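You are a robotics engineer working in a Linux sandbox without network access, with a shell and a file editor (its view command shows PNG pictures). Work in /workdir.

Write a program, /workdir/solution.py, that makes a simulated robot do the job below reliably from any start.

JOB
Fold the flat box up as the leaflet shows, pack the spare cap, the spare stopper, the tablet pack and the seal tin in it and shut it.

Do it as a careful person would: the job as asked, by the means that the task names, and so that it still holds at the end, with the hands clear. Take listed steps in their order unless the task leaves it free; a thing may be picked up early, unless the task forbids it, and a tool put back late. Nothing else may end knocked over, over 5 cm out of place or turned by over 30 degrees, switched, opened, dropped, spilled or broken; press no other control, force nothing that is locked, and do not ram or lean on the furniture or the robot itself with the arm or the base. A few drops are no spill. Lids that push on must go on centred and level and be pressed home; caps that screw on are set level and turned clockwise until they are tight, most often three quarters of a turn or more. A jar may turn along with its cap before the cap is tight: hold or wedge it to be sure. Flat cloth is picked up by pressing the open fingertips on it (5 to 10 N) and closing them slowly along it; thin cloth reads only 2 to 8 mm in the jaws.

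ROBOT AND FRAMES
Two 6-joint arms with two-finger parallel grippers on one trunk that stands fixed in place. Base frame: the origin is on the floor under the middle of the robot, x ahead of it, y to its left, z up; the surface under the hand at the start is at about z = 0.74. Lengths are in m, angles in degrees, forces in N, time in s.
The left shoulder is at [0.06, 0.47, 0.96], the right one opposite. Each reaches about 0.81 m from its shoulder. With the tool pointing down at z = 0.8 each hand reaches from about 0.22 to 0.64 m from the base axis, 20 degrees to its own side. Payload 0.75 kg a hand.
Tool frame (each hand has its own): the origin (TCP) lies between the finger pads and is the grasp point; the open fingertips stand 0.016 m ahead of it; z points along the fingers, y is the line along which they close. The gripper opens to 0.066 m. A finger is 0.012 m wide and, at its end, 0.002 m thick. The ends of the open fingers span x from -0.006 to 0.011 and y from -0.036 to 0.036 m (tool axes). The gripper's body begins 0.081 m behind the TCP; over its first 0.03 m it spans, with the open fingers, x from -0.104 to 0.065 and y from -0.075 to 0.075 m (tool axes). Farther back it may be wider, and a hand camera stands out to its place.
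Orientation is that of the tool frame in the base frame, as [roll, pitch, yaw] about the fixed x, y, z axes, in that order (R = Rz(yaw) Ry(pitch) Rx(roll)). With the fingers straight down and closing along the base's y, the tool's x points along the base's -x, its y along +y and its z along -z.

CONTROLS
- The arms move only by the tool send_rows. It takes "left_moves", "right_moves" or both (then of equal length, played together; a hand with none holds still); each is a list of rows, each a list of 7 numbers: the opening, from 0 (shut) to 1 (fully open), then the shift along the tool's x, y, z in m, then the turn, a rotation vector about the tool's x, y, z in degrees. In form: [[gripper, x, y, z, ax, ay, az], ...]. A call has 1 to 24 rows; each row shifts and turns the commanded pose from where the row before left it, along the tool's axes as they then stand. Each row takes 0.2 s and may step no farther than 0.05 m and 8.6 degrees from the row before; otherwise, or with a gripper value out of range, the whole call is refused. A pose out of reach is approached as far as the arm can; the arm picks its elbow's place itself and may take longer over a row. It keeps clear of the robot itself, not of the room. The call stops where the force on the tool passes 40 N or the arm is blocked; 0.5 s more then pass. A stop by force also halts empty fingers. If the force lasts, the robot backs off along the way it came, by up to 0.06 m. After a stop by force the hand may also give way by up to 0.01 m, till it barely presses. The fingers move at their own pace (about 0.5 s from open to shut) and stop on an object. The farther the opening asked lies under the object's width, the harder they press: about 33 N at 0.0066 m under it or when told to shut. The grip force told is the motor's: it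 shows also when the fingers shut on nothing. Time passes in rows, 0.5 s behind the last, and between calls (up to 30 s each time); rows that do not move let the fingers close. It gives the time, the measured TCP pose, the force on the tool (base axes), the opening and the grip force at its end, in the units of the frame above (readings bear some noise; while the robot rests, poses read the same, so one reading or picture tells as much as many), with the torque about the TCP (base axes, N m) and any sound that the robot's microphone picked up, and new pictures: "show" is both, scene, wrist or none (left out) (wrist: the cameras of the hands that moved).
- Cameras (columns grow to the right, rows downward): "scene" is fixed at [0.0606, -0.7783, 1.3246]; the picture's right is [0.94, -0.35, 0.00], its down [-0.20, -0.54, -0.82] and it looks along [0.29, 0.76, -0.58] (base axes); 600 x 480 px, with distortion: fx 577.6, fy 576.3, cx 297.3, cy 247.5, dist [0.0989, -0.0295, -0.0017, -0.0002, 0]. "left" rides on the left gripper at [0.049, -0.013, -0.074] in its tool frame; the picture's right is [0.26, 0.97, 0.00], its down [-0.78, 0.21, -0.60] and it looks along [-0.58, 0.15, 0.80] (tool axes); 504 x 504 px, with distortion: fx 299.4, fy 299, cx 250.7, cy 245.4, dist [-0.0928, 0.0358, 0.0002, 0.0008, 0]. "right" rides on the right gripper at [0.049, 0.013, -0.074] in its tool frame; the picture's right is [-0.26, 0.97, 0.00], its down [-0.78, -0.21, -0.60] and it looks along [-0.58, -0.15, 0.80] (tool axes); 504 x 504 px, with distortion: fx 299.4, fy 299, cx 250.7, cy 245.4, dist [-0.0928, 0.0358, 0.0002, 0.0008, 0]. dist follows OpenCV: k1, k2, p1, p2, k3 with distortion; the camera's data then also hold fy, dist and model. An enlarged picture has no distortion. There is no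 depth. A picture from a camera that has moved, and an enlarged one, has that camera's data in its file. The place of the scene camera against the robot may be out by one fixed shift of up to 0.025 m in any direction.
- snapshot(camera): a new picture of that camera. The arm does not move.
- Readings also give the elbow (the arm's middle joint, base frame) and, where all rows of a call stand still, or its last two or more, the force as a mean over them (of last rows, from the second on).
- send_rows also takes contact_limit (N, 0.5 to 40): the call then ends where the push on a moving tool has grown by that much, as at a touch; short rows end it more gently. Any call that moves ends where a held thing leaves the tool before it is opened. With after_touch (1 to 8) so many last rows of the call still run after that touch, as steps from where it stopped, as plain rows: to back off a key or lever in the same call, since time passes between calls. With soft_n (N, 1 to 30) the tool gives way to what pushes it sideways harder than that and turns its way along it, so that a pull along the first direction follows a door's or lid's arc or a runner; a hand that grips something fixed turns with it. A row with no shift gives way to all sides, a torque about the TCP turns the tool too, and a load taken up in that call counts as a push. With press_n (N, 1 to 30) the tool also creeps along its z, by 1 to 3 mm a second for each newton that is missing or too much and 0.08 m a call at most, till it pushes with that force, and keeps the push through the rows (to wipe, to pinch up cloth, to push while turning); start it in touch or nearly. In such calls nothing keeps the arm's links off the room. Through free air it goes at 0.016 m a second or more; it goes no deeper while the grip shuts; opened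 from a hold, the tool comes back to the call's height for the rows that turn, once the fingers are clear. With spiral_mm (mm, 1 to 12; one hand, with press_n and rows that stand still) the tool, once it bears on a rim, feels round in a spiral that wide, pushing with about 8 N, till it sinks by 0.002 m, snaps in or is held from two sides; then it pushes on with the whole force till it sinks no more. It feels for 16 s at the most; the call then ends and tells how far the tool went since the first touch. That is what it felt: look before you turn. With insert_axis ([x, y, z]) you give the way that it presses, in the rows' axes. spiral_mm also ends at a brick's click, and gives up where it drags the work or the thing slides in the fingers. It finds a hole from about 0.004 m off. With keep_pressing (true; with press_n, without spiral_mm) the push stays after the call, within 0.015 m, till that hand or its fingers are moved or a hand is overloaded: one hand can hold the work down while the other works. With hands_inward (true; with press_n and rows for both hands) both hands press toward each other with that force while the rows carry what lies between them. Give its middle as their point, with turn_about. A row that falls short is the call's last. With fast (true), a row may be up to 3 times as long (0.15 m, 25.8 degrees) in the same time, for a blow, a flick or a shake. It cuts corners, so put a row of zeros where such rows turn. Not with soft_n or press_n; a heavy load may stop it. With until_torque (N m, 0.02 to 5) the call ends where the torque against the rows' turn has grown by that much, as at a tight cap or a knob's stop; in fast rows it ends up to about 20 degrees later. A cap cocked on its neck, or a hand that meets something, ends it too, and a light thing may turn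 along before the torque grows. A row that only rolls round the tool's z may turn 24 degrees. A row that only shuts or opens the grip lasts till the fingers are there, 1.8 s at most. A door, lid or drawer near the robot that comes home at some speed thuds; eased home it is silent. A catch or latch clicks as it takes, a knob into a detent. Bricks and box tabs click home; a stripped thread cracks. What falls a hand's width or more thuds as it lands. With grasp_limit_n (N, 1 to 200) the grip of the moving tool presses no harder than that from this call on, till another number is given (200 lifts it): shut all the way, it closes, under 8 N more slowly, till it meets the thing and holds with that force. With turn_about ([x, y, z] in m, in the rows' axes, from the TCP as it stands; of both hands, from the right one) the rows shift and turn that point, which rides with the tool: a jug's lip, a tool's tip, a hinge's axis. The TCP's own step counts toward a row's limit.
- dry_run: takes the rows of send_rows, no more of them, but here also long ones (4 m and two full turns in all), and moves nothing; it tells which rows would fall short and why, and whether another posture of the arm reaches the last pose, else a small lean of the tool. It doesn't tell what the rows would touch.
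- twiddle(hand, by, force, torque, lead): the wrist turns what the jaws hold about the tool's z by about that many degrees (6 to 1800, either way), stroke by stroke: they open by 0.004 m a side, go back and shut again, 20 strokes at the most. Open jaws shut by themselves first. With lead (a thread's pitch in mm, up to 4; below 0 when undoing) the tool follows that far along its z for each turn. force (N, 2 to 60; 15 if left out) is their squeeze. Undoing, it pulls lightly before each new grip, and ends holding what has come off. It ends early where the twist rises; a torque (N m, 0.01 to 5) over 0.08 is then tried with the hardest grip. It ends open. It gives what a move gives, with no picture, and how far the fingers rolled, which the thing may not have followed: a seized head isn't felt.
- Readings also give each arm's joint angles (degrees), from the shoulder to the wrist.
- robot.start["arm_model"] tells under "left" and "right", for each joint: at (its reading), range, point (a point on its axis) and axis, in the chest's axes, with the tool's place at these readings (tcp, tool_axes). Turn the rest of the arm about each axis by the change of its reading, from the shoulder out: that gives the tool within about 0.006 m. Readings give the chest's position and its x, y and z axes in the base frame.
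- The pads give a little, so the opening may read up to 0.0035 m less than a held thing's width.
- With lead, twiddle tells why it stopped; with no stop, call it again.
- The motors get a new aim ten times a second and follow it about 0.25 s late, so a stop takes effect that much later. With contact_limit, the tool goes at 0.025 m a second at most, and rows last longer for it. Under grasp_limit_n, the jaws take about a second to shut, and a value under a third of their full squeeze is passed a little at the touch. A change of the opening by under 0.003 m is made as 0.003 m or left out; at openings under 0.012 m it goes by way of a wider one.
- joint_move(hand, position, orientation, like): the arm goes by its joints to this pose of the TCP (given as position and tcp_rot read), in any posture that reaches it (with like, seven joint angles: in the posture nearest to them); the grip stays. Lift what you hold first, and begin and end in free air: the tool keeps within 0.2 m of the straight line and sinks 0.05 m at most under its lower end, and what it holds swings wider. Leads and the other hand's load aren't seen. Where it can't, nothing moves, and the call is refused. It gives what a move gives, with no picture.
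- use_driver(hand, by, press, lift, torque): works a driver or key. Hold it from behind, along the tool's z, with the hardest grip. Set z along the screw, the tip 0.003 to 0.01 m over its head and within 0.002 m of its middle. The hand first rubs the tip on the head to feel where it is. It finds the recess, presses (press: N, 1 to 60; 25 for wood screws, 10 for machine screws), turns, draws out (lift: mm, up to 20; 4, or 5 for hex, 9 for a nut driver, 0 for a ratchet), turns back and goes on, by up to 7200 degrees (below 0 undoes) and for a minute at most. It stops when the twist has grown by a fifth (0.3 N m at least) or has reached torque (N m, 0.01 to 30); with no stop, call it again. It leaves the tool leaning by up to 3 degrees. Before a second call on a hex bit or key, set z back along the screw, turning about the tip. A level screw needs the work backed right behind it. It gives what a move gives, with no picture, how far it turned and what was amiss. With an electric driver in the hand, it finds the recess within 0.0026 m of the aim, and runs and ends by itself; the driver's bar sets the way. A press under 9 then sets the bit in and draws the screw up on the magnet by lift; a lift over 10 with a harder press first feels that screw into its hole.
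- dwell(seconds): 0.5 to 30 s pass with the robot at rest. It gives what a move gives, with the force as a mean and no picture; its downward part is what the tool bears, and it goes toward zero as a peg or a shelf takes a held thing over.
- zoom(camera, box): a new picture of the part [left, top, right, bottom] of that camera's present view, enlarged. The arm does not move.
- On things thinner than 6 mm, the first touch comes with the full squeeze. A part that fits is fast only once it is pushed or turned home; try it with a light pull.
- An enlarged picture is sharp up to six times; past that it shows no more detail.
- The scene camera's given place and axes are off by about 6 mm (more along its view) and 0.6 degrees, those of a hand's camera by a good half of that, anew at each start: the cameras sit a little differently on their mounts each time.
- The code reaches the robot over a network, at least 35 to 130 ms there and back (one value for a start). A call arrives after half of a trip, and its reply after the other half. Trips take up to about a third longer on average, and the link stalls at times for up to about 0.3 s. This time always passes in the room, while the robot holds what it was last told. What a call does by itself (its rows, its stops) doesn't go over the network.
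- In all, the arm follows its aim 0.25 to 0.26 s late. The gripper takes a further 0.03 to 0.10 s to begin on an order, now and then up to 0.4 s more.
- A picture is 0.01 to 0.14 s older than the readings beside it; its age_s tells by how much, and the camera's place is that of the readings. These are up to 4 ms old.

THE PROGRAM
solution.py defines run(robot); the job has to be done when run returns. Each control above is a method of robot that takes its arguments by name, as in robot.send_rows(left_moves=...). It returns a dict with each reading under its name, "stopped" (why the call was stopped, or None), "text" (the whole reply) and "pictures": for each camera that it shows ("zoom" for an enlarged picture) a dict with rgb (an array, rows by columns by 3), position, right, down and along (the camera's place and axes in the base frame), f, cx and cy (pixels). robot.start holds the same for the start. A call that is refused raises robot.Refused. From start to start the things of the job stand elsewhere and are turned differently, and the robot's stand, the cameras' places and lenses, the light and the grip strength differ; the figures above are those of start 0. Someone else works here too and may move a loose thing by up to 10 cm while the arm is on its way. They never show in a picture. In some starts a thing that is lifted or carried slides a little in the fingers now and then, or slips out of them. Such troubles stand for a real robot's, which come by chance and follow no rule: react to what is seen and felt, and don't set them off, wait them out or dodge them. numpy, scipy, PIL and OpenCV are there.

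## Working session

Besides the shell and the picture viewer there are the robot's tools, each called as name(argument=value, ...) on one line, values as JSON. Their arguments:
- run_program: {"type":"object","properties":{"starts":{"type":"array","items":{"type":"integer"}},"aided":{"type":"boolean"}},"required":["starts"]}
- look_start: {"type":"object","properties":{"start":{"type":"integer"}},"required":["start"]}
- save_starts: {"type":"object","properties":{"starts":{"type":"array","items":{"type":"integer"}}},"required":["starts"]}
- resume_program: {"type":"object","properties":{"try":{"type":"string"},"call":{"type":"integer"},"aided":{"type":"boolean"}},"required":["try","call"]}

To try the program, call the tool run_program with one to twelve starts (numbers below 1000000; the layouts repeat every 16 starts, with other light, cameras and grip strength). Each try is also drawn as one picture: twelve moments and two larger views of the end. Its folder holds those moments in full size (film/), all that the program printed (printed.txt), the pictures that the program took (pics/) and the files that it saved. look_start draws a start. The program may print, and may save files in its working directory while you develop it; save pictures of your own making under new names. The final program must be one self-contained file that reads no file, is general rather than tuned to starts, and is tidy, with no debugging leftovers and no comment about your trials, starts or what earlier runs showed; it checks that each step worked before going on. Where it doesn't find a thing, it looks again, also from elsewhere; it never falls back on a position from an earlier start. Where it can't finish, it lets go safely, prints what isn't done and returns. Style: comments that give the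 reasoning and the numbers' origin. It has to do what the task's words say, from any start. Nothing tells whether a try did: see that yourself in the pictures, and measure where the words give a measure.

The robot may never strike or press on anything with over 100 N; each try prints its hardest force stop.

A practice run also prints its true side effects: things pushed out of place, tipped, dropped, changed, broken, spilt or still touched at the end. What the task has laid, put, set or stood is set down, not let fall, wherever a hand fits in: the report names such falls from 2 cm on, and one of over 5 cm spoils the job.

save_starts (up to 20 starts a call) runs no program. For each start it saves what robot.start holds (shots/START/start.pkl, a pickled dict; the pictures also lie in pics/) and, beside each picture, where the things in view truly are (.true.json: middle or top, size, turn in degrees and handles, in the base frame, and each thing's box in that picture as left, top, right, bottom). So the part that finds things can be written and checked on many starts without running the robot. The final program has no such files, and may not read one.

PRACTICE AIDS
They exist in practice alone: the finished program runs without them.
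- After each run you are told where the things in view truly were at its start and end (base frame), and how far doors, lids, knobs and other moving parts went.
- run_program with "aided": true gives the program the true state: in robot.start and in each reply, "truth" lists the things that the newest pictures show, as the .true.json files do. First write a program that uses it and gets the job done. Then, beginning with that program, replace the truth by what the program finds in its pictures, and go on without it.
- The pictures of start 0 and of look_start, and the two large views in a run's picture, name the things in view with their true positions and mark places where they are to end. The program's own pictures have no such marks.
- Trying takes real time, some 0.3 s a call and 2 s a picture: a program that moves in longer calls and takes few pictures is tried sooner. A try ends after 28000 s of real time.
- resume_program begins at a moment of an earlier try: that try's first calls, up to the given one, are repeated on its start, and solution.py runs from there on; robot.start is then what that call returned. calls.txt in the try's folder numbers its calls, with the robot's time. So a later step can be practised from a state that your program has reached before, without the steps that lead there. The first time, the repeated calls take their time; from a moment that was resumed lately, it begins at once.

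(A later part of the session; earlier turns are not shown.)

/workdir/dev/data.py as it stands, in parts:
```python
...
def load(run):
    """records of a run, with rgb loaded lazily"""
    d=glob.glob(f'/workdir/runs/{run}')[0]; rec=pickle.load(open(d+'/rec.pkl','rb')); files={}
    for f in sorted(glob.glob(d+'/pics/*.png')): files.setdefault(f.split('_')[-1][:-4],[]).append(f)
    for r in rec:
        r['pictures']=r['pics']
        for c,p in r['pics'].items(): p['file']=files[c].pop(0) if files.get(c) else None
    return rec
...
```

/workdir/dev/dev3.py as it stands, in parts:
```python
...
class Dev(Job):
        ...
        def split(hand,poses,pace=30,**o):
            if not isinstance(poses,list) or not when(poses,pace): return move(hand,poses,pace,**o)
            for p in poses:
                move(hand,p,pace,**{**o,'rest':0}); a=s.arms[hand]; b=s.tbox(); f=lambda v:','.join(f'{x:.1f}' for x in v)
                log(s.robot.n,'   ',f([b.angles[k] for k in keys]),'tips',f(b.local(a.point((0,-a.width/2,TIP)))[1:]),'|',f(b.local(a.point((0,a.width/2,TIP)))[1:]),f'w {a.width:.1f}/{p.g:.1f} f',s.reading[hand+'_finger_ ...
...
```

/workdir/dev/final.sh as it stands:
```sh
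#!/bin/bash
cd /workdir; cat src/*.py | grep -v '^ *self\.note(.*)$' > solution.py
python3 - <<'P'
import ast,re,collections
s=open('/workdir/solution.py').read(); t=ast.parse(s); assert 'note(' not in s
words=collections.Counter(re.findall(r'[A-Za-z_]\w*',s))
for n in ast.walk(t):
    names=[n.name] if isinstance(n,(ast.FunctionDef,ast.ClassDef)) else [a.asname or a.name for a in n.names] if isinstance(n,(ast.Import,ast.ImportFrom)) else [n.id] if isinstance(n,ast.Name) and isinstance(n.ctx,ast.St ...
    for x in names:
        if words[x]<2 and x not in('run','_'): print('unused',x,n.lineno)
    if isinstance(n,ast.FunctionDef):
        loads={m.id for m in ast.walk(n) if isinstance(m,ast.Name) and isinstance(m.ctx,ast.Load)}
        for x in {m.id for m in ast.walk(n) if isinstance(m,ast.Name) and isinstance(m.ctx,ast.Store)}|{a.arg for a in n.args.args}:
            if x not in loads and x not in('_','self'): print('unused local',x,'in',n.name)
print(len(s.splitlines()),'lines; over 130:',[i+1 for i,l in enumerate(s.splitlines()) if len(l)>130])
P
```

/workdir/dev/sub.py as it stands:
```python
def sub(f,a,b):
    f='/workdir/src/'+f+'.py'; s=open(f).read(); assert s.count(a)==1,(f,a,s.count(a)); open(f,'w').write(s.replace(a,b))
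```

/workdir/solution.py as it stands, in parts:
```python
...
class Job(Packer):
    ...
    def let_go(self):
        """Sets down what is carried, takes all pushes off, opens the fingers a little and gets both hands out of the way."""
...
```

```bash
cd /workdir; cat src/a_core.py
```

```text
import re
from contextlib import suppress
from itertools import product

import cv2
import numpy as np
from scipy.ndimage import gaussian_filter1d, map_coordinates, minimum_filter1d
from scipy.optimize import least_squares
from scipy.spatial.transform import Rotation

# --------------------------------------------------------------------------------------------------
# Small geometry.  Lengths are in mm throughout, except in the robot's own calls.
# --------------------------------------------------------------------------------------------------
HANDS = ("left", "right")
TABLE = 740.0
UP = np.array([0.0, 0.0, 1.0])
LEVEL = np.array([1.0, 1.0, 0.0])
DOWN = np.diag([-1.0, 1.0, -1.0])
rad, deg, norm = np.radians, np.degrees, np.linalg.norm


def vec(*a):
    return np.array(a, float)


def unit(v):
    return v / (norm(v, axis=-1, keepdims=True) + 1e-12)


def bearing(degrees):
    return vec(np.cos(rad(degrees)), np.sin(rad(degrees)), 0)


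def rot_y(a):
    c, s = np.cos(a), np.sin(a)
    return np.array([[c, 0, s], [0, 1, 0], [-s, 0, c]])


def rot_z(a):
    c, s = np.cos(a), np.sin(a)
    return np.array([[c, -s, 0], [s, c, 0], [0, 0, 1]])


def expm(w):
    return cv2.Rodrigues(np.array(w, float))[0]


def logm(R):
    return Rotation.from_matrix(R).as_rotvec()


def tool(z, y):
    """Tool axes with the fingers along z that close as nearly along y as they can."""
    z = unit(z)
    y = unit(y - z * (z @ y))
    return np.column_stack([np.cross(y, z), y, z])


def flipped(R):
    """The same grip with the hand rolled half a turn."""
    return R * vec(-1, -1, 1)


def other(hand):
    return HANDS[hand == "left"]


class Trouble(Exception):
    """A step could not be done."""


# --------------------------------------------------------------------------------------------------
# The arms
# --------------------------------------------------------------------------------------------------
# Links as robot.start["arm_model"] gives them with all joints at zero.
TURNS = (rot_z, rot_y, rot_y, rot_z, rot_y, rot_z)
LINKS = np.array([[0, 0, 0], [59.55, 0, 300], [0, 0, 200], [0, 0, 100], [0, 0, 104.7], [0, 0, 95]])
UPPER, CRANK = np.hypot(59.55, 300), np.arctan2(59.55, 300)
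FORE, HAND = 300.0, 199.7
# The joints' ranges less a margin for the lag; the elbow is straight at 11 degrees.
Q_LOW, Q_HIGH = rad([-170, -100, 22, -171, -101, -171]), rad([170, 66, 172, 171, 122, 171])
# The joints act as springs (N m / rad) with dry friction, which shows as a play between command and reading.
GAIN = vec(70, 265, 250, 55, 70, 15)
PLAY = rad([0.05, 0.78, 0.35, 0.1, 0.15, 0.15])
SAG = rad(0.12)                 # per N m of own weight at the shoulder and the elbow
TIP = 16.0                      # fingertips ahead of the TCP
MIDDLE = vec(2.8, 0, 0)         # the fingertips' middle lies this far beside the tool's z; all poses count from it
SPAN = 66.0                     # widest opening
# Balls (x, y, z, radius; tool axes) round one finger, counted from its pad, and round the rail, cameras and wrist.
FINGER = np.array([(3, 1, 11, 6), (2, 4, 0, 10), (-8, 8, -16, 12), (8, 8, -16, 12), (-13, 13, -36, 16),
                   (13, 13, -36, 16), (0, 17, -62, 22)], float)
BODY = np.array([(0, y, -90, 22) for y in (-60, -30, 0, 30, 60)] + [(44, 0, -90, 27), (-92, 0, -120, 27), (-60, 0, -130, 26)]
                + [(0, 0, z, 36) for z in (-125, -165, -205)], float)


def chain(q):
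    """Pose of the TCP from the shoulder, and the joints' places and axes."""
    R, p, places, axes = np.eye(3), np.zeros(3), [], []
    for turn, link, a in zip(TURNS, LINKS, q):
        places.append(p)
        axes.append(R[:, 2 if turn is rot_z else 1])
        R = R @ turn(a)
        p = p + R @ link
    return p, R, np.array(places), np.array(axes)


def unchain(p, R, near):
    """Joint angles for a TCP pose from the shoulder, with the wrist's posture nearest to `near`."""
    w = p - HAND * R[:, 2]
    bend = np.arccos(np.clip((w @ w - UPPER ** 2 - FORE ** 2) / (2 * UPPER * FORE), -1, 1))
    waist = np.arctan2(w[1], w[0])
    lift = np.arctan2(np.hypot(w[0], w[1]), w[2]) - np.arctan2(FORE * np.sin(bend), UPPER + FORE * np.cos(bend))
    W = (rot_z(waist) @ rot_y(lift + bend)).T @ R
    both = [vec(waist, lift - CRANK, bend + CRANK, np.arctan2(s * W[1, 2], s * W[0, 2]),
                s * np.arccos(np.clip(W[2, 2], -1, 1)), np.arctan2(s * W[2, 1], -s * W[2, 0])) for s in (1, -1)]
    return min(both, key=lambda q: np.abs(q - near)[3:5].sum())


def within(q, margin=0):
    return bool((q > Q_LOW + rad(margin)).all() and (q < Q_HIGH - rad(margin)).all())


def sag(q):
    """How far the arm's own weight (about 0.8, 0.7 and 0.9 kg a link) pulls the joints down."""
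    p, R, places, _ = chain(q)
    reach = np.hypot(*np.array([0.68 * places[2], places[3], p - 125 * R[:, 2], places[2]])[:, :2].T) / 1000
    mass = vec(0.8, 0.7, 0.9)
    return SAG * 9.81 * vec(0, mass @ reach[:3], mass[1:] @ (reach[1:3] - reach[3]), 0, 0, 0)


class Pose:
    """Where a hand is to be: the point `at` of the tool at p, its axes R, the opening g and a push in N.

    `lead` adds the joints' play to the command; in contact that would turn into force, so there it is off.
    """

    def __init__(self, p, R, g, at=(0, 0, TIP), push=(0, 0, 0), lead=True):
        self.p, self.R, self.g, self.lead = np.array(p, float), R, float(g), lead
        self.at, self.push = np.array(at, float), np.array(push, float)

    @property
    def tcp(self):
        return self.p - self.R @ self.at

    def but(self, shift=(0, 0, 0), **changes):
        new = Pose(**{**vars(self), **changes})
        new.p = new.p + shift
        return new

    def slack(self, shift=(0, 0, 0), **changes):
        return self.but(shift, push=(0, 0, 0), lead=True, **changes)

    def toward(self, other, t):
        return Pose(self.p + t * (other.p - self.p), self.R @ expm(t * logm(self.R.T @ other.R)),
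                    self.g + t * (other.g - self.g), other.at, self.push + t * (other.push - self.push), other.lead)


class Arm:
    """One arm: what its motors read, what it was told, and where its hand truly is."""

    def __init__(self, name, start):
        self.name = name
        self.side = 1 if name == "left" else -1
        self.shoulder = vec(60, 470 * self.side, 0) + 1000 * np.array(start["chest position"])
        # Errors that the pictures reveal: 6 joint zeros, the base's shift and tilt, the camera's shift and turn.
        self.errors = np.zeros(17)
        # How often each hue has come up in the hand camera's pictures.
        self.hues = 0
        self.read(start)
        p, R = self.true()
        shot = start["pictures"][name]
        self.mount = (R.T @ (1000 * np.array(shot["position"]) - p),
                      R.T @ np.column_stack([shot[k] for k in ("right", "down", "along")]))
        self.goal = Pose(p, R, SPAN)
        self.settle()
        # The first command points straight down.
        self.told = (self.told[0], DOWN.copy())

    def settle(self):
        """Takes the command to be where the arm now rests."""
        self.told = chain(self.q - sag(self.q))[:2]
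        self.aim, self.heading, self.bias = self.q.copy(), np.zeros(6), np.zeros(6)
        self.goal = Pose(*self.true(), self.goal.g, at=(0, 0, 0))

    def read(self, reading):
        rough = rad(np.delete(reading[self.name + "_joint angles"], 2)) * vec(-self.side, 1, 1, -self.side, 1, -self.side)
        # The pose is read more finely than the joints, so the angles come from it.
        R = Rotation.from_euler("xyz", reading[self.name + "_tcp_rot"], degrees=True).as_matrix()
        q = unchain(1000 * np.array(reading[self.name + "_position"]) - self.shoulder, R, rough)
        self.q = q if np.abs(q - rough).max() < rad(0.6) else rough
        self.width = 1000 * reading[self.name + "_width"]
        self.force = np.array(reading[self.name + "_contact_force"])

    def true(self, q=None, errors=None):
        """The TCP's true pose for these motor angles."""
        e = self.errors if errors is None else errors
        p, R = chain((self.q if q is None else q) + e[:6])[:2]
        B = expm([e[9], e[10], 0])
        return self.shoulder + e[6:9] + B @ (p + R @ MIDDLE), B @ R

    def camera(self, q=None, errors=None):
        """The hand camera's true place and its axes (right, down, along)."""
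        e = self.errors if errors is None else errors
        p, R = self.true(q, e)
        return p + R @ (self.mount[0] + e[11:14]), R @ expm(e[14:]) @ self.mount[1]

    def point(self, at=None):
        p, R = self.true()
        return p + R @ (self.goal.at if at is None else np.array(at, float))

    def balls(self, q, g):
        """Middles and radii of balls that cover the hand and the forearm."""
        p, R = self.true(q)
        finger = FINGER + vec(0, g / 2, 0, 0)
        hand = np.vstack([finger, finger * vec(1, -1, 1, 1), BODY])
        places = chain(q)[2] + self.shoulder
        return np.vstack([p + (hand[:, :3] - MIDDLE) @ R.T, np.linspace(places[2], places[4], 8)]), np.r_[hand[:, 3], [34] * 8]

    def solve(self, pose, near=vec(0, 0, 0, 0, 1, 0)):
        """Motor angles for a true pose; unless told otherwise, with the forearm rolled as little as can be."""
        e = self.errors
        B = expm([e[9], e[10], 0])
        return unchain(B.T @ (pose.tcp - pose.R @ MIDDLE - self.shoulder - e[6:9]), B.T @ pose.R, near + e[:6]) - e[:6]

    def reaches(self, pose, margin=0):
        return within(self.solve(pose), margin)

    def step(self, q, pose):
        """The step that brings the motors to q: the command leads by the play, the sag and the wanted push."""
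        self.heading = np.clip(self.heading + (q - self.aim) / rad(0.15), -1, 1)
        self.aim, self.goal = q, pose
        p, R, places, axes = chain(q)
        lever = np.cross(axes, p + R @ pose.at - places) / 1000
        p0, R0 = self.told
        self.told = p, R = chain(q + self.bias + PLAY * self.heading * pose.lead - sag(q) + lever @ pose.push / GAIN)[:2]
        return p - p0, R0, logm(R0.T @ R)

    def learn(self):
        """In free air, what is left between aim and reading is the command's own offset."""
        if abs(self.aim[4]) > rad(20):
            self.bias += 0.6 * np.clip(self.aim - self.q, -rad(1.5), rad(1.5)) * (np.abs(self.heading) > 0.9)
```

```bash
cd /workdir; sed -n 1,140p src/c_move.py
```

```text
# --------------------------------------------------------------------------------------------------
# Moving
# --------------------------------------------------------------------------------------------------
PLATFORM = (190.0, 835.0)       # x of the front edge, z of the top of the plate that the arms stand on


class Stopped(Trouble):
    """The robot ended a call early."""


class Mover:
    """Plans and plays paths for one or both hands."""

    def __init__(self, robot):
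        self.robot = robot
        self.reading = robot.start
        self.arms = {h: Arm(h, robot.start) for h in HANDS}
        self.box, self.clicks, self.loaded = None, 0, False
        self.far_limit = lambda y: np.full(np.shape(y), 520.0)

    def take(self, reading):
        self.reading = reading
        self.clicks += str(reading.get("heard")).count("click")
        for arm in self.arms.values():
            arm.read(reading)

    def wait(self, seconds):
        self.take(self.robot.dwell(seconds=seconds))

    def room(self, arm, q, g):
        """The gap that the arm leaves to the platform and to the leaflet, which leans back by at least 1 in 2."""
        p, r = arm.balls(q, g)
        platform = np.hypot(np.maximum(p[:, 0] - PLATFORM[0], 0), np.maximum(p[:, 2] - PLATFORM[1], 0))
        leaflet = 0.9 * (self.far_limit(p[:, 1]) + 0.5 * (p[:, 2] - TABLE) - p[:, 0])
        return (np.minimum(platform, leaflet) - r).min()

    def apart(self, arm, q, g):
        """The gap to the other arm."""
        second = self.arms[other(arm.name)]
        (p, r), (p2, r2) = arm.balls(q, g), second.balls(second.aim, second.goal.g)
        return (norm(p[:, None] - p2, axis=2) - r2 - r[:, None]).min()

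    def clearance(self, arm, q, g):
        """The gap to everything: the things on the table (up to 30 mm high), the box, the room and the other arm."""
        p, r = arm.balls(q, g)
        gaps = np.minimum(p[:, 2] - TABLE - 30, self.box.distance(p) if self.box else np.inf)
        return min((gaps - r).min(), self.room(arm, q, g), self.apart(arm, q, g))

    def straight(self, arm, poses, pace):
        """Joint angles along straight lines through the poses, at `pace` mm a row at the most."""
        path, last, q = [], arm.goal, arm.aim
        for pose in poses:
            last = Pose(last.tcp + last.R @ pose.at, last.R, last.g, pose.at, last.push)
            n = int(np.ceil(max(norm(pose.p - last.p) / pace, deg(norm(logm(last.R.T @ pose.R))) / min(7, pace),
                                norm(pose.push - last.push) / 4, abs(pose.g - last.g) / max(2 * pace, 8), 1)))
            for i in range(1, n + 1):
                step = last.toward(pose, i / n)
                q = arm.solve(step, q)
                if not within(q) and not within(q, -3):
                    raise Trouble(f"the {arm.name} arm does not reach {step.p.round()}")
                path.append((q, step))
            last = pose
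        return path

    def route(self, arm, pose):
        """A way through free air, straight in the joints, with the shoulder raised on the way as far as it takes."""
        end = arm.solve(pose)
        if not within(end):
            raise Trouble(f"the {arm.name} arm does not reach {pose.p.round()}")
        enough = min(20, self.clearance(arm, arm.aim, arm.goal.g) - 2, self.clearance(arm, end, pose.g) - 2)
        ways = []
        for raised in (0, 8, 16, 26, 38):
            lift = rad(raised) * vec(0, -1, 0.5, 0, 0, 0)
            stops, way = [arm.aim, arm.aim + lift, end + lift, end], []
            for a, b in zip(stops, stops[1:]):
                n = np.ceil(max(norm(chain(a)[0] - chain(b)[0]) / 35, deg(np.abs(b - a)).max() / 7))
                way += list(np.linspace(a, b, int(n) + 1)[1:])
            way = way or [end]
            openings = np.linspace(arm.goal.g, pose.g, len(way) + 1)[1:]
            gap = min(self.clearance(arm, q, g) for q, g in zip(way, openings))
            ways.append((gap, [(q, pose.but(g=g)) for q, g in zip(way, openings)]))
            if gap >= enough:
                break
        gap, way = max(ways, key=lambda w: w[0])
        if gap < min(enough, 0) - 5:
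            raise Trouble(f"the {arm.name} arm finds no free way to {pose.p.round()}")
        return way

    def play(self, paths, rest=0, show=None, **options):
        """Sends the paths, stretched to one length, in as many calls as they need."""
        n = max(map(len, paths.values()))
        rows, shares = {h: [] for h in paths}, []
        for i in range(1, n + rest + 1):
            steps = {}
            for h, path in paths.items():
                arm, k = self.arms[h], min(i, n) * len(path) // n
                steps[h] = arm.step(*(path[k - 1] if k else (arm.aim, arm.goal)))
            parts = int(max(max(norm(d) / 48, deg(norm(w)) / 8.4) for d, _, w in steps.values())) + 1
            shares += [(min(i, n) - 1) / n] * parts
            for h, (d, R, w) in steps.items():
                for k in range(parts):
                    shift = (R @ expm(w * k / parts)).T @ d / parts / 1000
                    rows[h].append([float(x) for x in (np.clip(self.arms[h].goal.g / SPAN, 0, 1), *shift, *deg(w / parts))])
        for i in range(0, len(shares), 24):
            last = {"show": show} if show and i + 24 >= len(shares) else {}
            self.take(self.robot.send_rows(**{h + "_moves": r[i:i + 24] for h, r in rows.items()}, **options, **last))
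            why = self.reading["stopped"]
            if why:
                # Any stop takes the commands of both hands back to where they are.
                still = {h: [(arm.aim, arm.goal)] for h, arm in self.arms.items() if h not in paths}
                for arm in self.arms.values():
                    arm.settle()
                lost = re.search(r"row (\d+).*left the tool", why)
                if self.loaded or not lost:
                    raise Stopped(why)
                # Card that only ceases to press on a finger is no loss: both hands go on.
                if still:
                    self.play(still)
                share = shares[min(i + int(lost[1]), len(shares)) - 1]
                return self.play({h: path[int(share * len(path)):] for h, path in paths.items()}, rest, show, **options)
        for h in paths:
            # Near a straight wrist the arm may roll its forearm over; the same pose then has other angles.
            arm = self.arms[h]
            arm.aim = unchain(*chain(arm.aim)[:2], arm.q)

    def go(self, pace=30, rest=0, free=False, **targets):
        """Straight lines through one or more poses for each hand named; other keywords go to send_rows."""
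        options = {k: targets.pop(k) for k in list(targets) if k not in HANDS}
        self.play({h: self.straight(self.arms[h], t if isinstance(t, list) else [t], pace) for h, t in targets.items()},
                  rest, **options)
        if free:
            for h in targets:
                self.arms[h].learn()

    def move(self, hand, poses, pace=30, **options):
        self.go(pace, **{hand: poses}, **options)

    def travel(self, hand, pose):
```

```bash
cd /workdir/dev; python3 - <<'E'
from sub import sub
sub('g_job', """        except (Trouble, robot.Refused) as trouble:
            job.let_go()
""", """        except Exception as trouble:
            # Whatever went wrong, a refused call included, the hands must not be left pressing or holding.
            with suppress(robot.Refused):
                job.let_go()
""")
E
cd ..; dev/final.sh; python3 -c "import solution"; cp solution.py /tmp/final_080.py; ls runs | tail -8
```

```text
1823 lines; over 130: [338, 841, 856, 873, 896, 907, 975, 1017, 1060, 1062, 1121, 1184, 1203, 1300, 1333, 1396, 1418, 1455, 1467, 1622, 1633, 1776]
077_start9
078_start15
079_start16
079_start17
079_start18
079_start19
079_start21
079_start26
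```

run_program(starts=[100,101,102,103,104,105], aided=false)

```text
start 100: the program ran to its end; ended at 1545 s after 654 calls; force stops 0; side effects: none; picture: runs/080_start100/film.png
truly, at the start (base frame, m): flat box middle [0.441, 0.005, 0.741], turned -173.0 degrees; spare cap middle [0.39, 0.353, 0.752], turned 129.0 degrees; flat box inside top [0.442, 0.003, 0.743], turned -173.0 degrees; spare stopper middle [0.501, 0.221, 0.753], turned 144.0 degrees; tablet pack middle [0.339, -0.312, 0.75], turned -94.0 degrees; seal tin middle [0.435, -0.375, 0.749], turned -31.0 degrees; flat box right front ear middle [0.317, 0.088, 0.741], turned to -0.0 degrees (shut 90.0, open 0.0); flat box wall top middle [0.426, 0.125, 0.741], turned to -0.0 degrees (shut 90.0, open 0.0); flat box front wall middle [0.429, 0.1, 0.741], turned to -0.0 degrees (shut 90.0, open 0.0); flat box inner wall middle [0.423, 0.149, 0.741], turned to 0.0 degrees (shut 90.0, open 0.0); flat box right side middle [0.329, -0.009, 0.741], turned to 0.0 degrees (shut 90.0, open 0.0); flat box right back ear middle [0.341, -0.103, 0.741], turned to 0.0 degrees (shut 90.0, open 0.0); flat box right lid wing middle [0.363, -0.195, 0.741], turned to 0.0 degrees (shut 90.0, open 0.0); flat box back wall middle [0.453, -0.09, 0.741], turned to -0.0 degrees (shut 90.0, open 0.0); flat box lid middle [0.465, -0.18, 0.741], turned to 0.0 degrees (shut 90.0, open 0.0); flat box left front ear middle [0.541, 0.116, 0.741], turned to -0.0 degrees (shut 90.0, open 0.0)
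truly, at the end (base frame, m): flat box middle [0.409, 0.05, 0.741], turned 179.0 degrees; flat box inside top [0.409, 0.048, 0.743], turned 179.0 degrees; flat box wall top middle [0.41, 0.121, 0.785], turned to 86.9 degrees (shut 90.0, open 0.0); flat box front wall middle [0.41, 0.125, 0.763], turned to 89.3 degrees (shut 90.0, open 0.0); flat box inner wall middle [0.41, 0.117, 0.764], turned to 92.2 degrees (shut 90.0, open 0.0); flat box lid flap middle [0.41, 0.113, 0.761], turned to 84.1 degrees (shut 90.0, open 0.0); flat box lid middle [0.409, 0.043, 0.781], turned to 95.4 degrees (shut 90.0, open 0.0); flat box back wall middle [0.408, -0.025, 0.763], turned to 87.3 degrees (shut 90.0, open 0.0); flat box right side middle [0.317, 0.051, 0.763], turned to 89.7 degrees (shut 90.0, open 0.0); flat box left side middle [0.501, 0.049, 0.763], turned to 89.7 degrees (shut 90.0, open 0.0); box leaflet middle [0.779, -0.178, 0.873], turned -103.0 degrees
truly, parts that move: flat box right front ear turns from 90 (shut) to 0 (open) degrees: -0 at the start, -0.9 to 152.9 on the way, 89.5 at the end; flat box wall top turns from 90 (shut) to 0 (open) degrees: -0 at the start, -0 to 88.6 on the way, 86.9 at the end; flat box front wall turns from 90 (shut) to 0 (open) degrees: -0 at the start, -0.1 to 90.7 on the way, 89.3 at the end; flat box inner wall turns from 90 (shut) to 0 (open) degrees: 0 at the start, 0 to 110 on the way, 92.2 at the end; flat box right side turns from 90 (shut) to 0 (open) degrees: 0 at the start, 0 to 134.6 on the way, 89.7 at the end; flat box right back ear turns from 90 (shut) to 0 (open) degrees: 0 at the start, -0.9 to 150.7 on the way, 89.5 at the end; flat box right lid wing turns from 90 (shut) to 0 (open) degrees: 0 at the start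, 0 to 167.9 on the way, 97 at the end; flat box back wall turns from 90 (shut) to 0 (open) degrees: -0 at the start, -0.1 to 90.6 on the way, 87.3 at the end
The box is folded, packed and shut.

start 101: the program ran to its end; ended at 1497 s after 635 calls; force stops 1, the hardest at 40 N; side effects: none; picture: runs/080_start101/film.png
truly, at the start (base frame, m): flat box middle [0.477, 0.079, 0.741], turned 177.0 degrees; spare cap middle [0.576, 0.312, 0.752], turned -142.0 degrees; flat box inside top [0.476, 0.078, 0.743], turned 177.0 degrees; spare stopper middle [0.334, 0.334, 0.753], turned -81.0 degrees; tablet pack middle [0.359, -0.299, 0.75], turned -102.0 degrees; seal tin middle [0.286, -0.188, 0.749], turned 53.0 degrees; flat box right back ear middle [0.359, -0.01, 0.741], turned to 0.0 degrees (shut 90.0, open 0.0); flat box right lid wing middle [0.364, -0.105, 0.741], turned to 0.0 degrees (shut 90.0, open 0.0); flat box right front ear middle [0.368, 0.182, 0.741], turned to -0.0 degrees (shut 90.0, open 0.0); flat box right side middle [0.363, 0.085, 0.741], turned to 0.0 degrees (shut 90.0, open 0.0); flat box lid middle [0.468, -0.107, 0.741], turned to 0.0 degrees (shut 90.0, open 0.0); flat box back wall middle [0.472, -0.016, 0.741], turned to -0.0 degrees (shut 90.0, open 0.0); flat box front wall middle [0.481, 0.175, 0.741], turned to -0.0 degrees (shut 90.0, open 0.0); flat box wall top middle [0.482, 0.2, 0.741], turned to -0.0 degrees (shut 90.0, open 0.0); flat box lid flap middle [0.464, -0.193, 0.741], turned to 0.0 degrees (shut 90.0, open 0.0); flat box inner wall middle [0.483, 0.224, 0.741], turned to 0.0 degrees (shut 90.0, open 0.0)
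truly, at the end (base frame, m): flat box middle [0.401, 0.044, 0.741], turned 180.0 degrees; flat box inside top [0.401, 0.043, 0.743], turned 180.0 degrees; flat box wall top middle [0.401, 0.115, 0.785], turned to 86.1 degrees (shut 90.0, open 0.0); flat box front wall middle [0.401, 0.119, 0.763], turned to 89.3 degrees (shut 90.0, open 0.0); flat box inner wall middle [0.401, 0.112, 0.764], turned to 92.9 degrees (shut 90.0, open 0.0); flat box lid flap middle [0.401, 0.107, 0.761], turned to 84.1 degrees (shut 90.0, open 0.0); flat box lid middle [0.401, 0.037, 0.781], turned to 95.4 degrees (shut 90.0, open 0.0); flat box back wall middle [0.4, -0.031, 0.763], turned to 87.3 degrees (shut 90.0, open 0.0); flat box right lid wing middle [0.316, 0.04, 0.765], turned to 98.6 degrees (shut 90.0, open 0.0); flat box right side middle [0.309, 0.045, 0.763], turned to 89.6 degrees (shut 90.0, open 0.0); flat box left side middle [0.492, 0.044, 0.763], turned to 89.7 degrees (shut 90.0, open 0.0); box leaflet middle [0.774, 0.23, 0.873], turned -100.0 degrees
truly, parts that move: flat box right back ear turns from 90 (shut) to 0 (open) degrees: 0 at the start, 0 to 152.4 on the way, 89.5 at the end; flat box right lid wing turns from 90 (shut) to 0 (open) degrees: 0 at the start, 0 to 170.8 on the way, 98.6 at the end; flat box right front ear turns from 90 (shut) to 0 (open) degrees: -0 at the start, -0.2 to 152.2 on the way, 89.5 at the end; flat box right side turns from 90 (shut) to 0 (open) degrees: 0 at the start, 0 to 132.2 on the way, 89.6 at the end; flat box lid turns from 90 (shut) to 0 (open) degrees: 0 at the start, -0.3 to 95.4 on the way, 95.4 at the end; flat box back wall turns from 90 (shut) to 0 (open) degrees: -0 at the start, -0.1 to 90.6 on the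 way, 87.3 at the end; flat box front wall turns from 90 (shut) to 0 (open) degrees: -0 at the start, -0.1 to 90.7 on the way, 89.3 at the end; flat box wall top turns from 90 (shut) to 0 (open) degrees: -0 at the start, -0 to 87.9 on the way, 86.1 at the end
The box is folded, packed and shut.

start 102: the program ran to its end; ended at 1443 s after 609 calls; force stops 0; side effects: none; picture: runs/080_start102/film.png
truly, at the start (base frame, m): flat box middle [0.438, 0.118, 0.741], turned -170.0 degrees; spare cap middle [0.323, 0.348, 0.752], turned -53.0 degrees; flat box inside top [0.439, 0.117, 0.743], turned -170.0 degrees; spare stopper middle [0.619, 0.274, 0.753], turned 70.0 degrees; tablet pack middle [0.324, -0.269, 0.75], turned 22.0 degrees; seal tin middle [0.45, -0.348, 0.749], turned -159.0 degrees; flat box right lid wing middle [0.368, -0.085, 0.741], turned to 0.0 degrees (shut 90.0, open 0.0); flat box right back ear middle [0.343, 0.006, 0.741], turned to 0.0 degrees (shut 90.0, open 0.0); flat box right front ear middle [0.311, 0.196, 0.741], turned to -0.0 degrees (shut 90.0, open 0.0); flat box right side middle [0.327, 0.099, 0.741], turned to 0.0 degrees (shut 90.0, open 0.0); flat box lid middle [0.469, -0.065, 0.741], turned to 0.0 degrees (shut 90.0, open 0.0); flat box lid flap middle [0.484, -0.15, 0.741], turned to 0.0 degrees (shut 90.0, open 0.0); flat box front wall middle [0.422, 0.213, 0.741], turned to -0.0 degrees (shut 90.0, open 0.0); flat box wall top middle [0.418, 0.237, 0.741], turned to -0.0 degrees (shut 90.0, open 0.0); flat box back wall middle [0.454, 0.024, 0.741], turned to -0.0 degrees (shut 90.0, open 0.0); flat box inner wall middle [0.414, 0.261, 0.741], turned to 0.0 degrees (shut 90.0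, open 0.0)
truly, at the end (base frame, m): flat box middle [0.41, 0.057, 0.741], turned -179.0 degrees; flat box inside top [0.41, 0.056, 0.743], turned -179.0 degrees; flat box wall top middle [0.409, 0.128, 0.785], turned to 86.6 degrees (shut 90.0, open 0.0); flat box front wall middle [0.409, 0.132, 0.763], turned to 89.3 degrees (shut 90.0, open 0.0); flat box inner wall middle [0.409, 0.125, 0.764], turned to 92.5 degrees (shut 90.0, open 0.0); flat box lid flap middle [0.409, 0.12, 0.761], turned to 84.1 degrees (shut 90.0, open 0.0); flat box lid middle [0.41, 0.05, 0.781], turned to 95.4 degrees (shut 90.0, open 0.0); flat box back wall middle [0.411, -0.018, 0.763], turned to 87.3 degrees (shut 90.0, open 0.0); flat box right lid wing middle [0.325, 0.051, 0.765], turned to 97.0 degrees (shut 90.0, open 0.0); flat box right side middle [0.318, 0.056, 0.763], turned to 89.7 degrees (shut 90.0, open 0.0); flat box left lid wing middle [0.494, 0.053, 0.765], turned to 99.9 degrees (shut 90.0, open 0.0); flat box left side middle [0.501, 0.059, 0.763], turned to 89.7 degrees (shut 90.0, open 0.0); box leaflet middle [0.761, -0.057, 0.873], turned -103.0 degrees
truly, parts that move: flat box right lid wing turns from 90 (shut) to 0 (open) degrees: 0 at the start, 0 to 168.1 on the way, 97 at the end; flat box right back ear turns from 90 (shut) to 0 (open) degrees: 0 at the start, -1.1 to 154 on the way, 89.4 at the end; flat box right front ear turns from 90 (shut) to 0 (open) degrees: -0 at the start, -1.1 to 153.3 on the way, 89.5 at the end; flat box right side turns from 90 (shut) to 0 (open) degrees: 0 at the start, 0 to 134.7 on the way, 89.7 at the end; flat box lid turns from 90 (shut) to 0 (open) degrees: 0 at the start, -0.2 to 95.4 on the way, 95.4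 at the end; flat box lid flap turns from 90 (shut) to 0 (open) degrees: 0 at the start, 0 to 106.4 on the way, 84.1 at the end; flat box front wall turns from 90 (shut) to 0 (open) degrees: -0 at the start, -0.1 to 90.6 on the way, 89.3 at the end; flat box wall top turns from 90 (shut) to 0 (open) degrees: -0 at the start, -0 to 88.2 on the way, 86.6 at the end
The box is folded, packed and shut.

start 103: the program ran to its end; ended at 1553 s after 639 calls; force stops 0; side effects: none; picture: runs/080_start103/film.png
truly, at the start (base frame, m): flat box middle [0.262, 0.054, 0.741], turned -142.0 degrees; spare cap middle [0.294, 0.502, 0.752], turned -33.0 degrees; flat box inside top [0.263, 0.052, 0.743], turned -142.0 degrees; spare stopper middle [0.512, 0.422, 0.753], turned -165.0 degrees; tablet pack middle [0.311, -0.273, 0.75], turned 162.0 degrees; seal tin middle [0.468, -0.297, 0.749], turned -6.0 degrees; flat box lid middle [0.377, -0.093, 0.741], turned to 0.0 degrees (shut 90.0, open 0.0); flat box back wall middle [0.321, -0.022, 0.741], turned to -0.0 degrees (shut 90.0, open 0.0); flat box right lid wing middle [0.297, -0.159, 0.741], turned to 0.0 degrees (shut 90.0, open 0.0); flat box lid flap middle [0.43, -0.16, 0.741], turned to 0.0 degrees (shut 90.0, open 0.0); flat box right back ear middle [0.232, -0.091, 0.741], turned to 0.0 degrees (shut 90.0, open 0.0); flat box left lid wing middle [0.46, -0.031, 0.741], turned to 0.0 degrees (shut 90.0, open 0.0); flat box left back ear middle [0.409, 0.049, 0.741], turned to 0.0 degrees (shut 90.0, open 0.0); flat box left front ear middle [0.29, 0.2, 0.741], turned to -0.0 degrees (shut 90.0, open 0.0); flat box left side middle [0.351, 0.124, 0.741], turned to 0.0 degrees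 (shut 90.0, open 0.0); flat box front wall middle [0.202, 0.129, 0.741], turned to -0.0 degrees (shut 90.0, open 0.0)
truly, at the end (base frame, m): flat box inside top [0.409, 0.046, 0.743], turned -179.0 degrees; flat box wall top middle [0.408, 0.119, 0.785], turned to 85.6 degrees (shut 90.0, open 0.0); flat box front wall middle [0.408, 0.122, 0.763], turned to 89.3 degrees (shut 90.0, open 0.0); flat box inner wall middle [0.408, 0.115, 0.764], turned to 93.5 degrees (shut 90.0, open 0.0); flat box lid flap middle [0.408, 0.111, 0.761], turned to 84.1 degrees (shut 90.0, open 0.0); flat box lid middle [0.409, 0.041, 0.781], turned to 95.4 degrees (shut 90.0, open 0.0); flat box back wall middle [0.41, -0.027, 0.763], turned to 87.3 degrees (shut 90.0, open 0.0); flat box right lid wing middle [0.324, 0.041, 0.765], turned to 96.5 degrees (shut 90.0, open 0.0); flat box right side middle [0.318, 0.046, 0.763], turned to 89.7 degrees (shut 90.0, open 0.0); flat box left side middle [0.501, 0.049, 0.763], turned to 89.7 degrees (shut 90.0, open 0.0); box leaflet middle [0.683, 0.107, 0.873], turned -74.0 degrees
truly, parts that move: flat box lid turns from 90 (shut) to 0 (open) degrees: 0 at the start, -0.2 to 95.4 on the way, 95.4 at the end; flat box back wall turns from 90 (shut) to 0 (open) degrees: -0 at the start, -0.1 to 90.6 on the way, 87.3 at the end; flat box right lid wing turns from 90 (shut) to 0 (open) degrees: 0 at the start, 0 to 167.3 on the way, 96.5 at the end; flat box lid flap turns from 90 (shut) to 0 (open) degrees: 0 at the start, 0 to 105.7 on the way, 84.1 at the end; flat box right back ear turns from 90 (shut) to 0 (open) degrees: 0 at the start, -2.8 to 153 on the way, 89.5 at the end; flat box left lid wing turns from 90 (shut) to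 0 (open) degrees: 0 at the start, 0 to 172 on the way, 100 at the end; flat box left back ear turns from 90 (shut) to 0 (open) degrees: 0 at the start, -0.6 to 147.8 on the way, 89.4 at the end; flat box left front ear turns from 90 (shut) to 0 (open) degrees: -0 at the start, -0.6 to 144.4 on the way, 89.5 at the end
The box is folded, packed and shut.

start 104: the program ran to its end; ended at 1475 s after 626 calls; force stops 0; side effects: none; picture: runs/080_start104/film.png
truly, at the start (base frame, m): flat box middle [0.428, 0.036, 0.741], turned 162.0 degrees; spare cap middle [0.396, 0.285, 0.752], turned 46.0 degrees; flat box inside top [0.428, 0.035, 0.743], turned 162.0 degrees; spare stopper middle [0.605, 0.239, 0.753], turned -156.0 degrees; tablet pack middle [0.49, -0.366, 0.75], turned 28.0 degrees; seal tin middle [0.586, -0.264, 0.749], turned -66.0 degrees; flat box lid middle [0.37, -0.141, 0.741], turned to 0.0 degrees (shut 90.0, open 0.0); flat box right lid wing middle [0.271, -0.111, 0.741], turned to 0.0 degrees (shut 90.0, open 0.0); flat box lid flap middle [0.343, -0.222, 0.741], turned to 0.0 degrees (shut 90.0, open 0.0); flat box right side middle [0.321, 0.072, 0.741], turned to 0.0 degrees (shut 90.0, open 0.0); flat box right front ear middle [0.352, 0.165, 0.741], turned to -0.0 degrees (shut 90.0, open 0.0); flat box back wall middle [0.398, -0.055, 0.741], turned to -0.0 degrees (shut 90.0, open 0.0); flat box right back ear middle [0.291, -0.019, 0.741], turned to 0.0 degrees (shut 90.0, open 0.0); flat box left lid wing middle [0.467, -0.176, 0.741], turned to 0.0 degrees (shut 90.0, open 0.0); flat box left back ear middle [0.506, -0.09, 0.741], turned to 0.0 degrees (shut 90.0, open 0.0); flat box front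 wall middle [0.458, 0.127, 0.741], turned to -0.0 degrees (shut 90.0, open 0.0)
truly, at the end (base frame, m): flat box inside top [0.403, 0.046, 0.743], turned 180.0 degrees; flat box wall top middle [0.403, 0.118, 0.785], turned to 87.1 degrees (shut 90.0, open 0.0); flat box front wall middle [0.403, 0.122, 0.763], turned to 89.3 degrees (shut 90.0, open 0.0); flat box inner wall middle [0.403, 0.115, 0.764], turned to 92.0 degrees (shut 90.0, open 0.0); flat box lid flap middle [0.403, 0.11, 0.761], turned to 84.1 degrees (shut 90.0, open 0.0); flat box lid middle [0.403, 0.04, 0.781], turned to 95.4 degrees (shut 90.0, open 0.0); flat box back wall middle [0.403, -0.028, 0.763], turned to 87.3 degrees (shut 90.0, open 0.0); flat box right side middle [0.311, 0.047, 0.763], turned to 89.7 degrees (shut 90.0, open 0.0); flat box left side middle [0.494, 0.047, 0.763], turned to 89.7 degrees (shut 90.0, open 0.0)
truly, parts that move: flat box lid turns from 90 (shut) to 0 (open) degrees: 0 at the start, -0.2 to 95.4 on the way, 95.4 at the end; flat box right lid wing turns from 90 (shut) to 0 (open) degrees: 0 at the start, 0 to 166.3 on the way, 96.2 at the end; flat box lid flap turns from 90 (shut) to 0 (open) degrees: 0 at the start, 0 to 106.5 on the way, 84.1 at the end; flat box right side turns from 90 (shut) to 0 (open) degrees: 0 at the start, 0 to 132.7 on the way, 89.7 at the end; flat box right front ear turns from 90 (shut) to 0 (open) degrees: -0 at the start, -0 to 150.2 on the way, 89.5 at the end; flat box back wall turns from 90 (shut) to 0 (open) degrees: -0 at the start, -0.1 to 90.6 on the way, 87.3 at the end; flat box right back ear turns from 90 (shut) to 0 (open) degrees: 0 at the start, 0 to 154.8 on the way, 89.5 at the end; flat box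 left lid wing turns from 90 (shut) to 0 (open) degrees: 0 at the start, 0 to 172 on the way, 100 at the end
The box is folded, packed and shut.

start 105: the program ran to its end; ended at 1456 s after 608 calls; force stops 0; side effects: none; picture: runs/080_start105/film.png
truly, at the start (base frame, m): flat box middle [0.377, 0.015, 0.741], turned 146.0 degrees; spare cap middle [0.48, 0.215, 0.752], turned -104.0 degrees; flat box inside top [0.376, 0.014, 0.743], turned 146.0 degrees; spare stopper middle [0.323, 0.345, 0.753], turned -115.0 degrees; tablet pack middle [0.417, -0.319, 0.75], turned 32.0 degrees; seal tin middle [0.44, -0.419, 0.749], turned 129.0 degrees; flat box right front ear middle [0.338, 0.159, 0.741], turned to -0.0 degrees (shut 90.0, open 0.0); flat box inner wall middle [0.458, 0.136, 0.741], turned to 0.0 degrees (shut 90.0, open 0.0); flat box wall top middle [0.444, 0.115, 0.741], turned to -0.0 degrees (shut 90.0, open 0.0); flat box front wall middle [0.43, 0.095, 0.741], turned to -0.0 degrees (shut 90.0, open 0.0); flat box right side middle [0.283, 0.078, 0.741], turned to 0.0 degrees (shut 90.0, open 0.0); flat box lid middle [0.273, -0.14, 0.741], turned to 0.0 degrees (shut 90.0, open 0.0); flat box left lid wing middle [0.357, -0.199, 0.741], turned to 0.0 degrees (shut 90.0, open 0.0); flat box back wall middle [0.323, -0.064, 0.741], turned to -0.0 degrees (shut 90.0, open 0.0); flat box left back ear middle [0.418, -0.127, 0.741], turned to 0.0 degrees (shut 90.0, open 0.0); flat box left front ear middle [0.525, 0.033, 0.741], turned to -0.0 degrees (shut 90.0, open 0.0)
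truly, at the end (base frame, m): flat box inside top [0.4, 0.044, 0.743], turned -178.0 degrees; flat box wall top middle [0.397, 0.117, 0.785], turned to 87.7 degrees (shut 90.0, open 0.0); flat box front wall middle [0.397, 0.12, 0.763], turned to 89.3 degrees (shut 90.0, open 0.0); flat box inner wall middle [0.397, 0.113, 0.764], turned to 91.4 degrees (shut 90.0, open 0.0); flat box lid flap middle [0.398, 0.108, 0.761], turned to 84.1 degrees (shut 90.0, open 0.0); flat box lid middle [0.4, 0.039, 0.781], turned to 95.4 degrees (shut 90.0, open 0.0); flat box back wall middle [0.402, -0.029, 0.763], turned to 87.3 degrees (shut 90.0, open 0.0); flat box right lid wing middle [0.315, 0.038, 0.765], turned to 97.7 degrees (shut 90.0, open 0.0); flat box right side middle [0.308, 0.043, 0.763], turned to 89.6 degrees (shut 90.0, open 0.0); flat box left side middle [0.491, 0.049, 0.763], turned to 89.6 degrees (shut 90.0, open 0.0); box leaflet middle [0.69, -0.093, 0.873], turned -81.0 degrees
truly, parts that move: flat box right front ear turns from 90 (shut) to 0 (open) degrees: -0 at the start, -0.7 to 149.7 on the way, 89.5 at the end; flat box inner wall turns from 90 (shut) to 0 (open) degrees: 0 at the start, 0 to 110.1 on the way, 91.4 at the end; flat box wall top turns from 90 (shut) to 0 (open) degrees: -0 at the start, -0 to 89.6 on the way, 87.7 at the end; flat box front wall turns from 90 (shut) to 0 (open) degrees: -0 at the start, -0.1 to 90.7 on the way, 89.3 at the end; flat box right side turns from 90 (shut) to 0 (open) degrees: 0 at the start, 0 to 134.5 on the way, 89.6 at the end; flat box lid turns from 90 (shut) to 0 (open) degrees: 0 at the start, -0.2 to 95.4 on the way, 95.4 at the end; flat box left lid wing turns from 90 (shut) to 0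 (open) degrees: 0 at the start, 0 to 172 on the way, 99.9 at the end; flat box back wall turns from 90 (shut) to 0 (open) degrees: -0 at the start, -0.1 to 90.6 on the way, 87.3 at the end
The box is folded, packed and shut.
```

View /workdir/runs/080_start101/film.png

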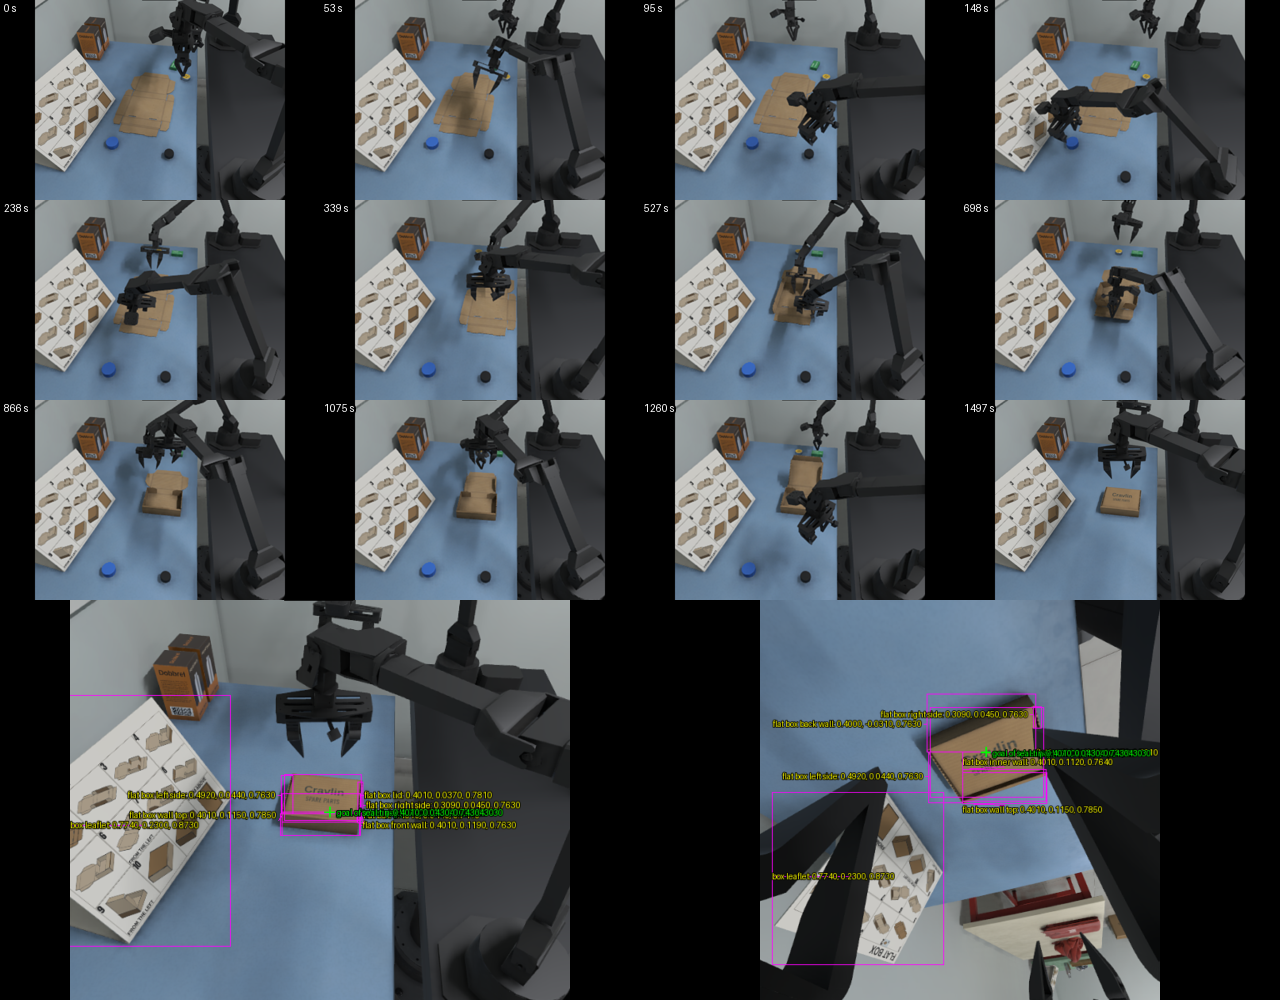

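```bash
cd /workdir; ls runs/080_start100; ls runs/080_start100/pics | wc -l; ls runs/080_start100/pics | tail -30; tail -5 runs/080_start100/calls.txt | cut -c1-200; grep -n -i "stop" runs/080_start101/calls.txt | head | cut -c1-250
```

```text
calls.txt
film
film.png
pics
printed.txt
solution.py
234
631_right.json
631_right.png
633_right.json
633_right.png
647_left.json
647_left.png
649_left.json
649_left.png
651_left.json
651_left.png
662_left.json
662_left.png
664_left.json
664_left.png
666_left.json
666_left.png
677_left.json
677_left.png
679_left.json
679_left.png
681_right.json
681_right.png
683_left.json
683_left.png
700_left.json
700_left.png
715_left.json
715_left.png
717_right.json
717_right.png
650 1535.6 s dwell
651 1539.5 s send_rows
652 1540.7 s send_rows
653 1543.5 s send_rows
654 1544.7 s send_rows
```

```bash
cd /workdir; cat > dev/inside.py <<'E'
# montage: for each run, the last picture taken from straight above the open box and the last film frame
import sys,glob,json,numpy as np,cv2
tiles=[]
for run in sorted(sum((glob.glob(f'/workdir/runs/{a}*') for a in sys.argv[1:]),[])):
    ps=sorted(glob.glob(run+'/pics/*_left.png')+glob.glob(run+'/pics/*_right.png'),key=lambda p:int(p.split('/')[-1].split('_')[0]))[-22:]
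    best=None
    for p in ps:
        im=cv2.imread(p); j=json.load(open(p[:-4]+'.json'))
        pos=np.array(j['position']); R=np.array([j['right'],j['down'],j['along']])
        c=R@(np.array([.405,.045,.76])-pos)
        if c[2]<=0: continue
        f=j.get('f',j.get('fx')); u,v=j['cx']+f*c[0]/c[2], j['cy']+f*c[1]/c[2]; r=int(f*.125/c[2])
        crop=cv2.getRectSubPix(im,(2*r,2*r),(float(u),float(v)))
        crop=cv2.resize(crop,(300,300),interpolation=cv2.INTER_CUBIC)
        h=cv2.cvtColor(crop[50:250,50:250],cv2.COLOR_BGR2HSV)
        green=((h[...,0]>45)&(h[...,0]<85)&(h[...,1]>90)&(h[...,2]>30)).sum()
        yellow=((h[...,0]>20)&(h[...,0]<35)&(h[...,1]>150)&(h[...,2]>40)).sum()
        score=min(green,3*yellow)*(np.hypot(*(pos[:2]-[.405,.045]))<.12)
        if best is None or score>best[0]: best=(score,crop,p)
    t=(255*(best[1]/255.)**.7).astype(np.uint8)
    cv2.putText(t,run.split('_')[-1]+' '+best[2].split('/')[-1][:-4],(4,16),0,.5,(255,255,255),2)
    tiles.append(t)
while len(tiles)%3: tiles.append(0*tiles[0])
cv2.imwrite('/tmp/m.png',np.vstack([np.hstack(tiles[i:i+3]) for i in range(0,len(tiles),3)]))
E
python3 dev/inside.py 080
```

```text
(no output)
```

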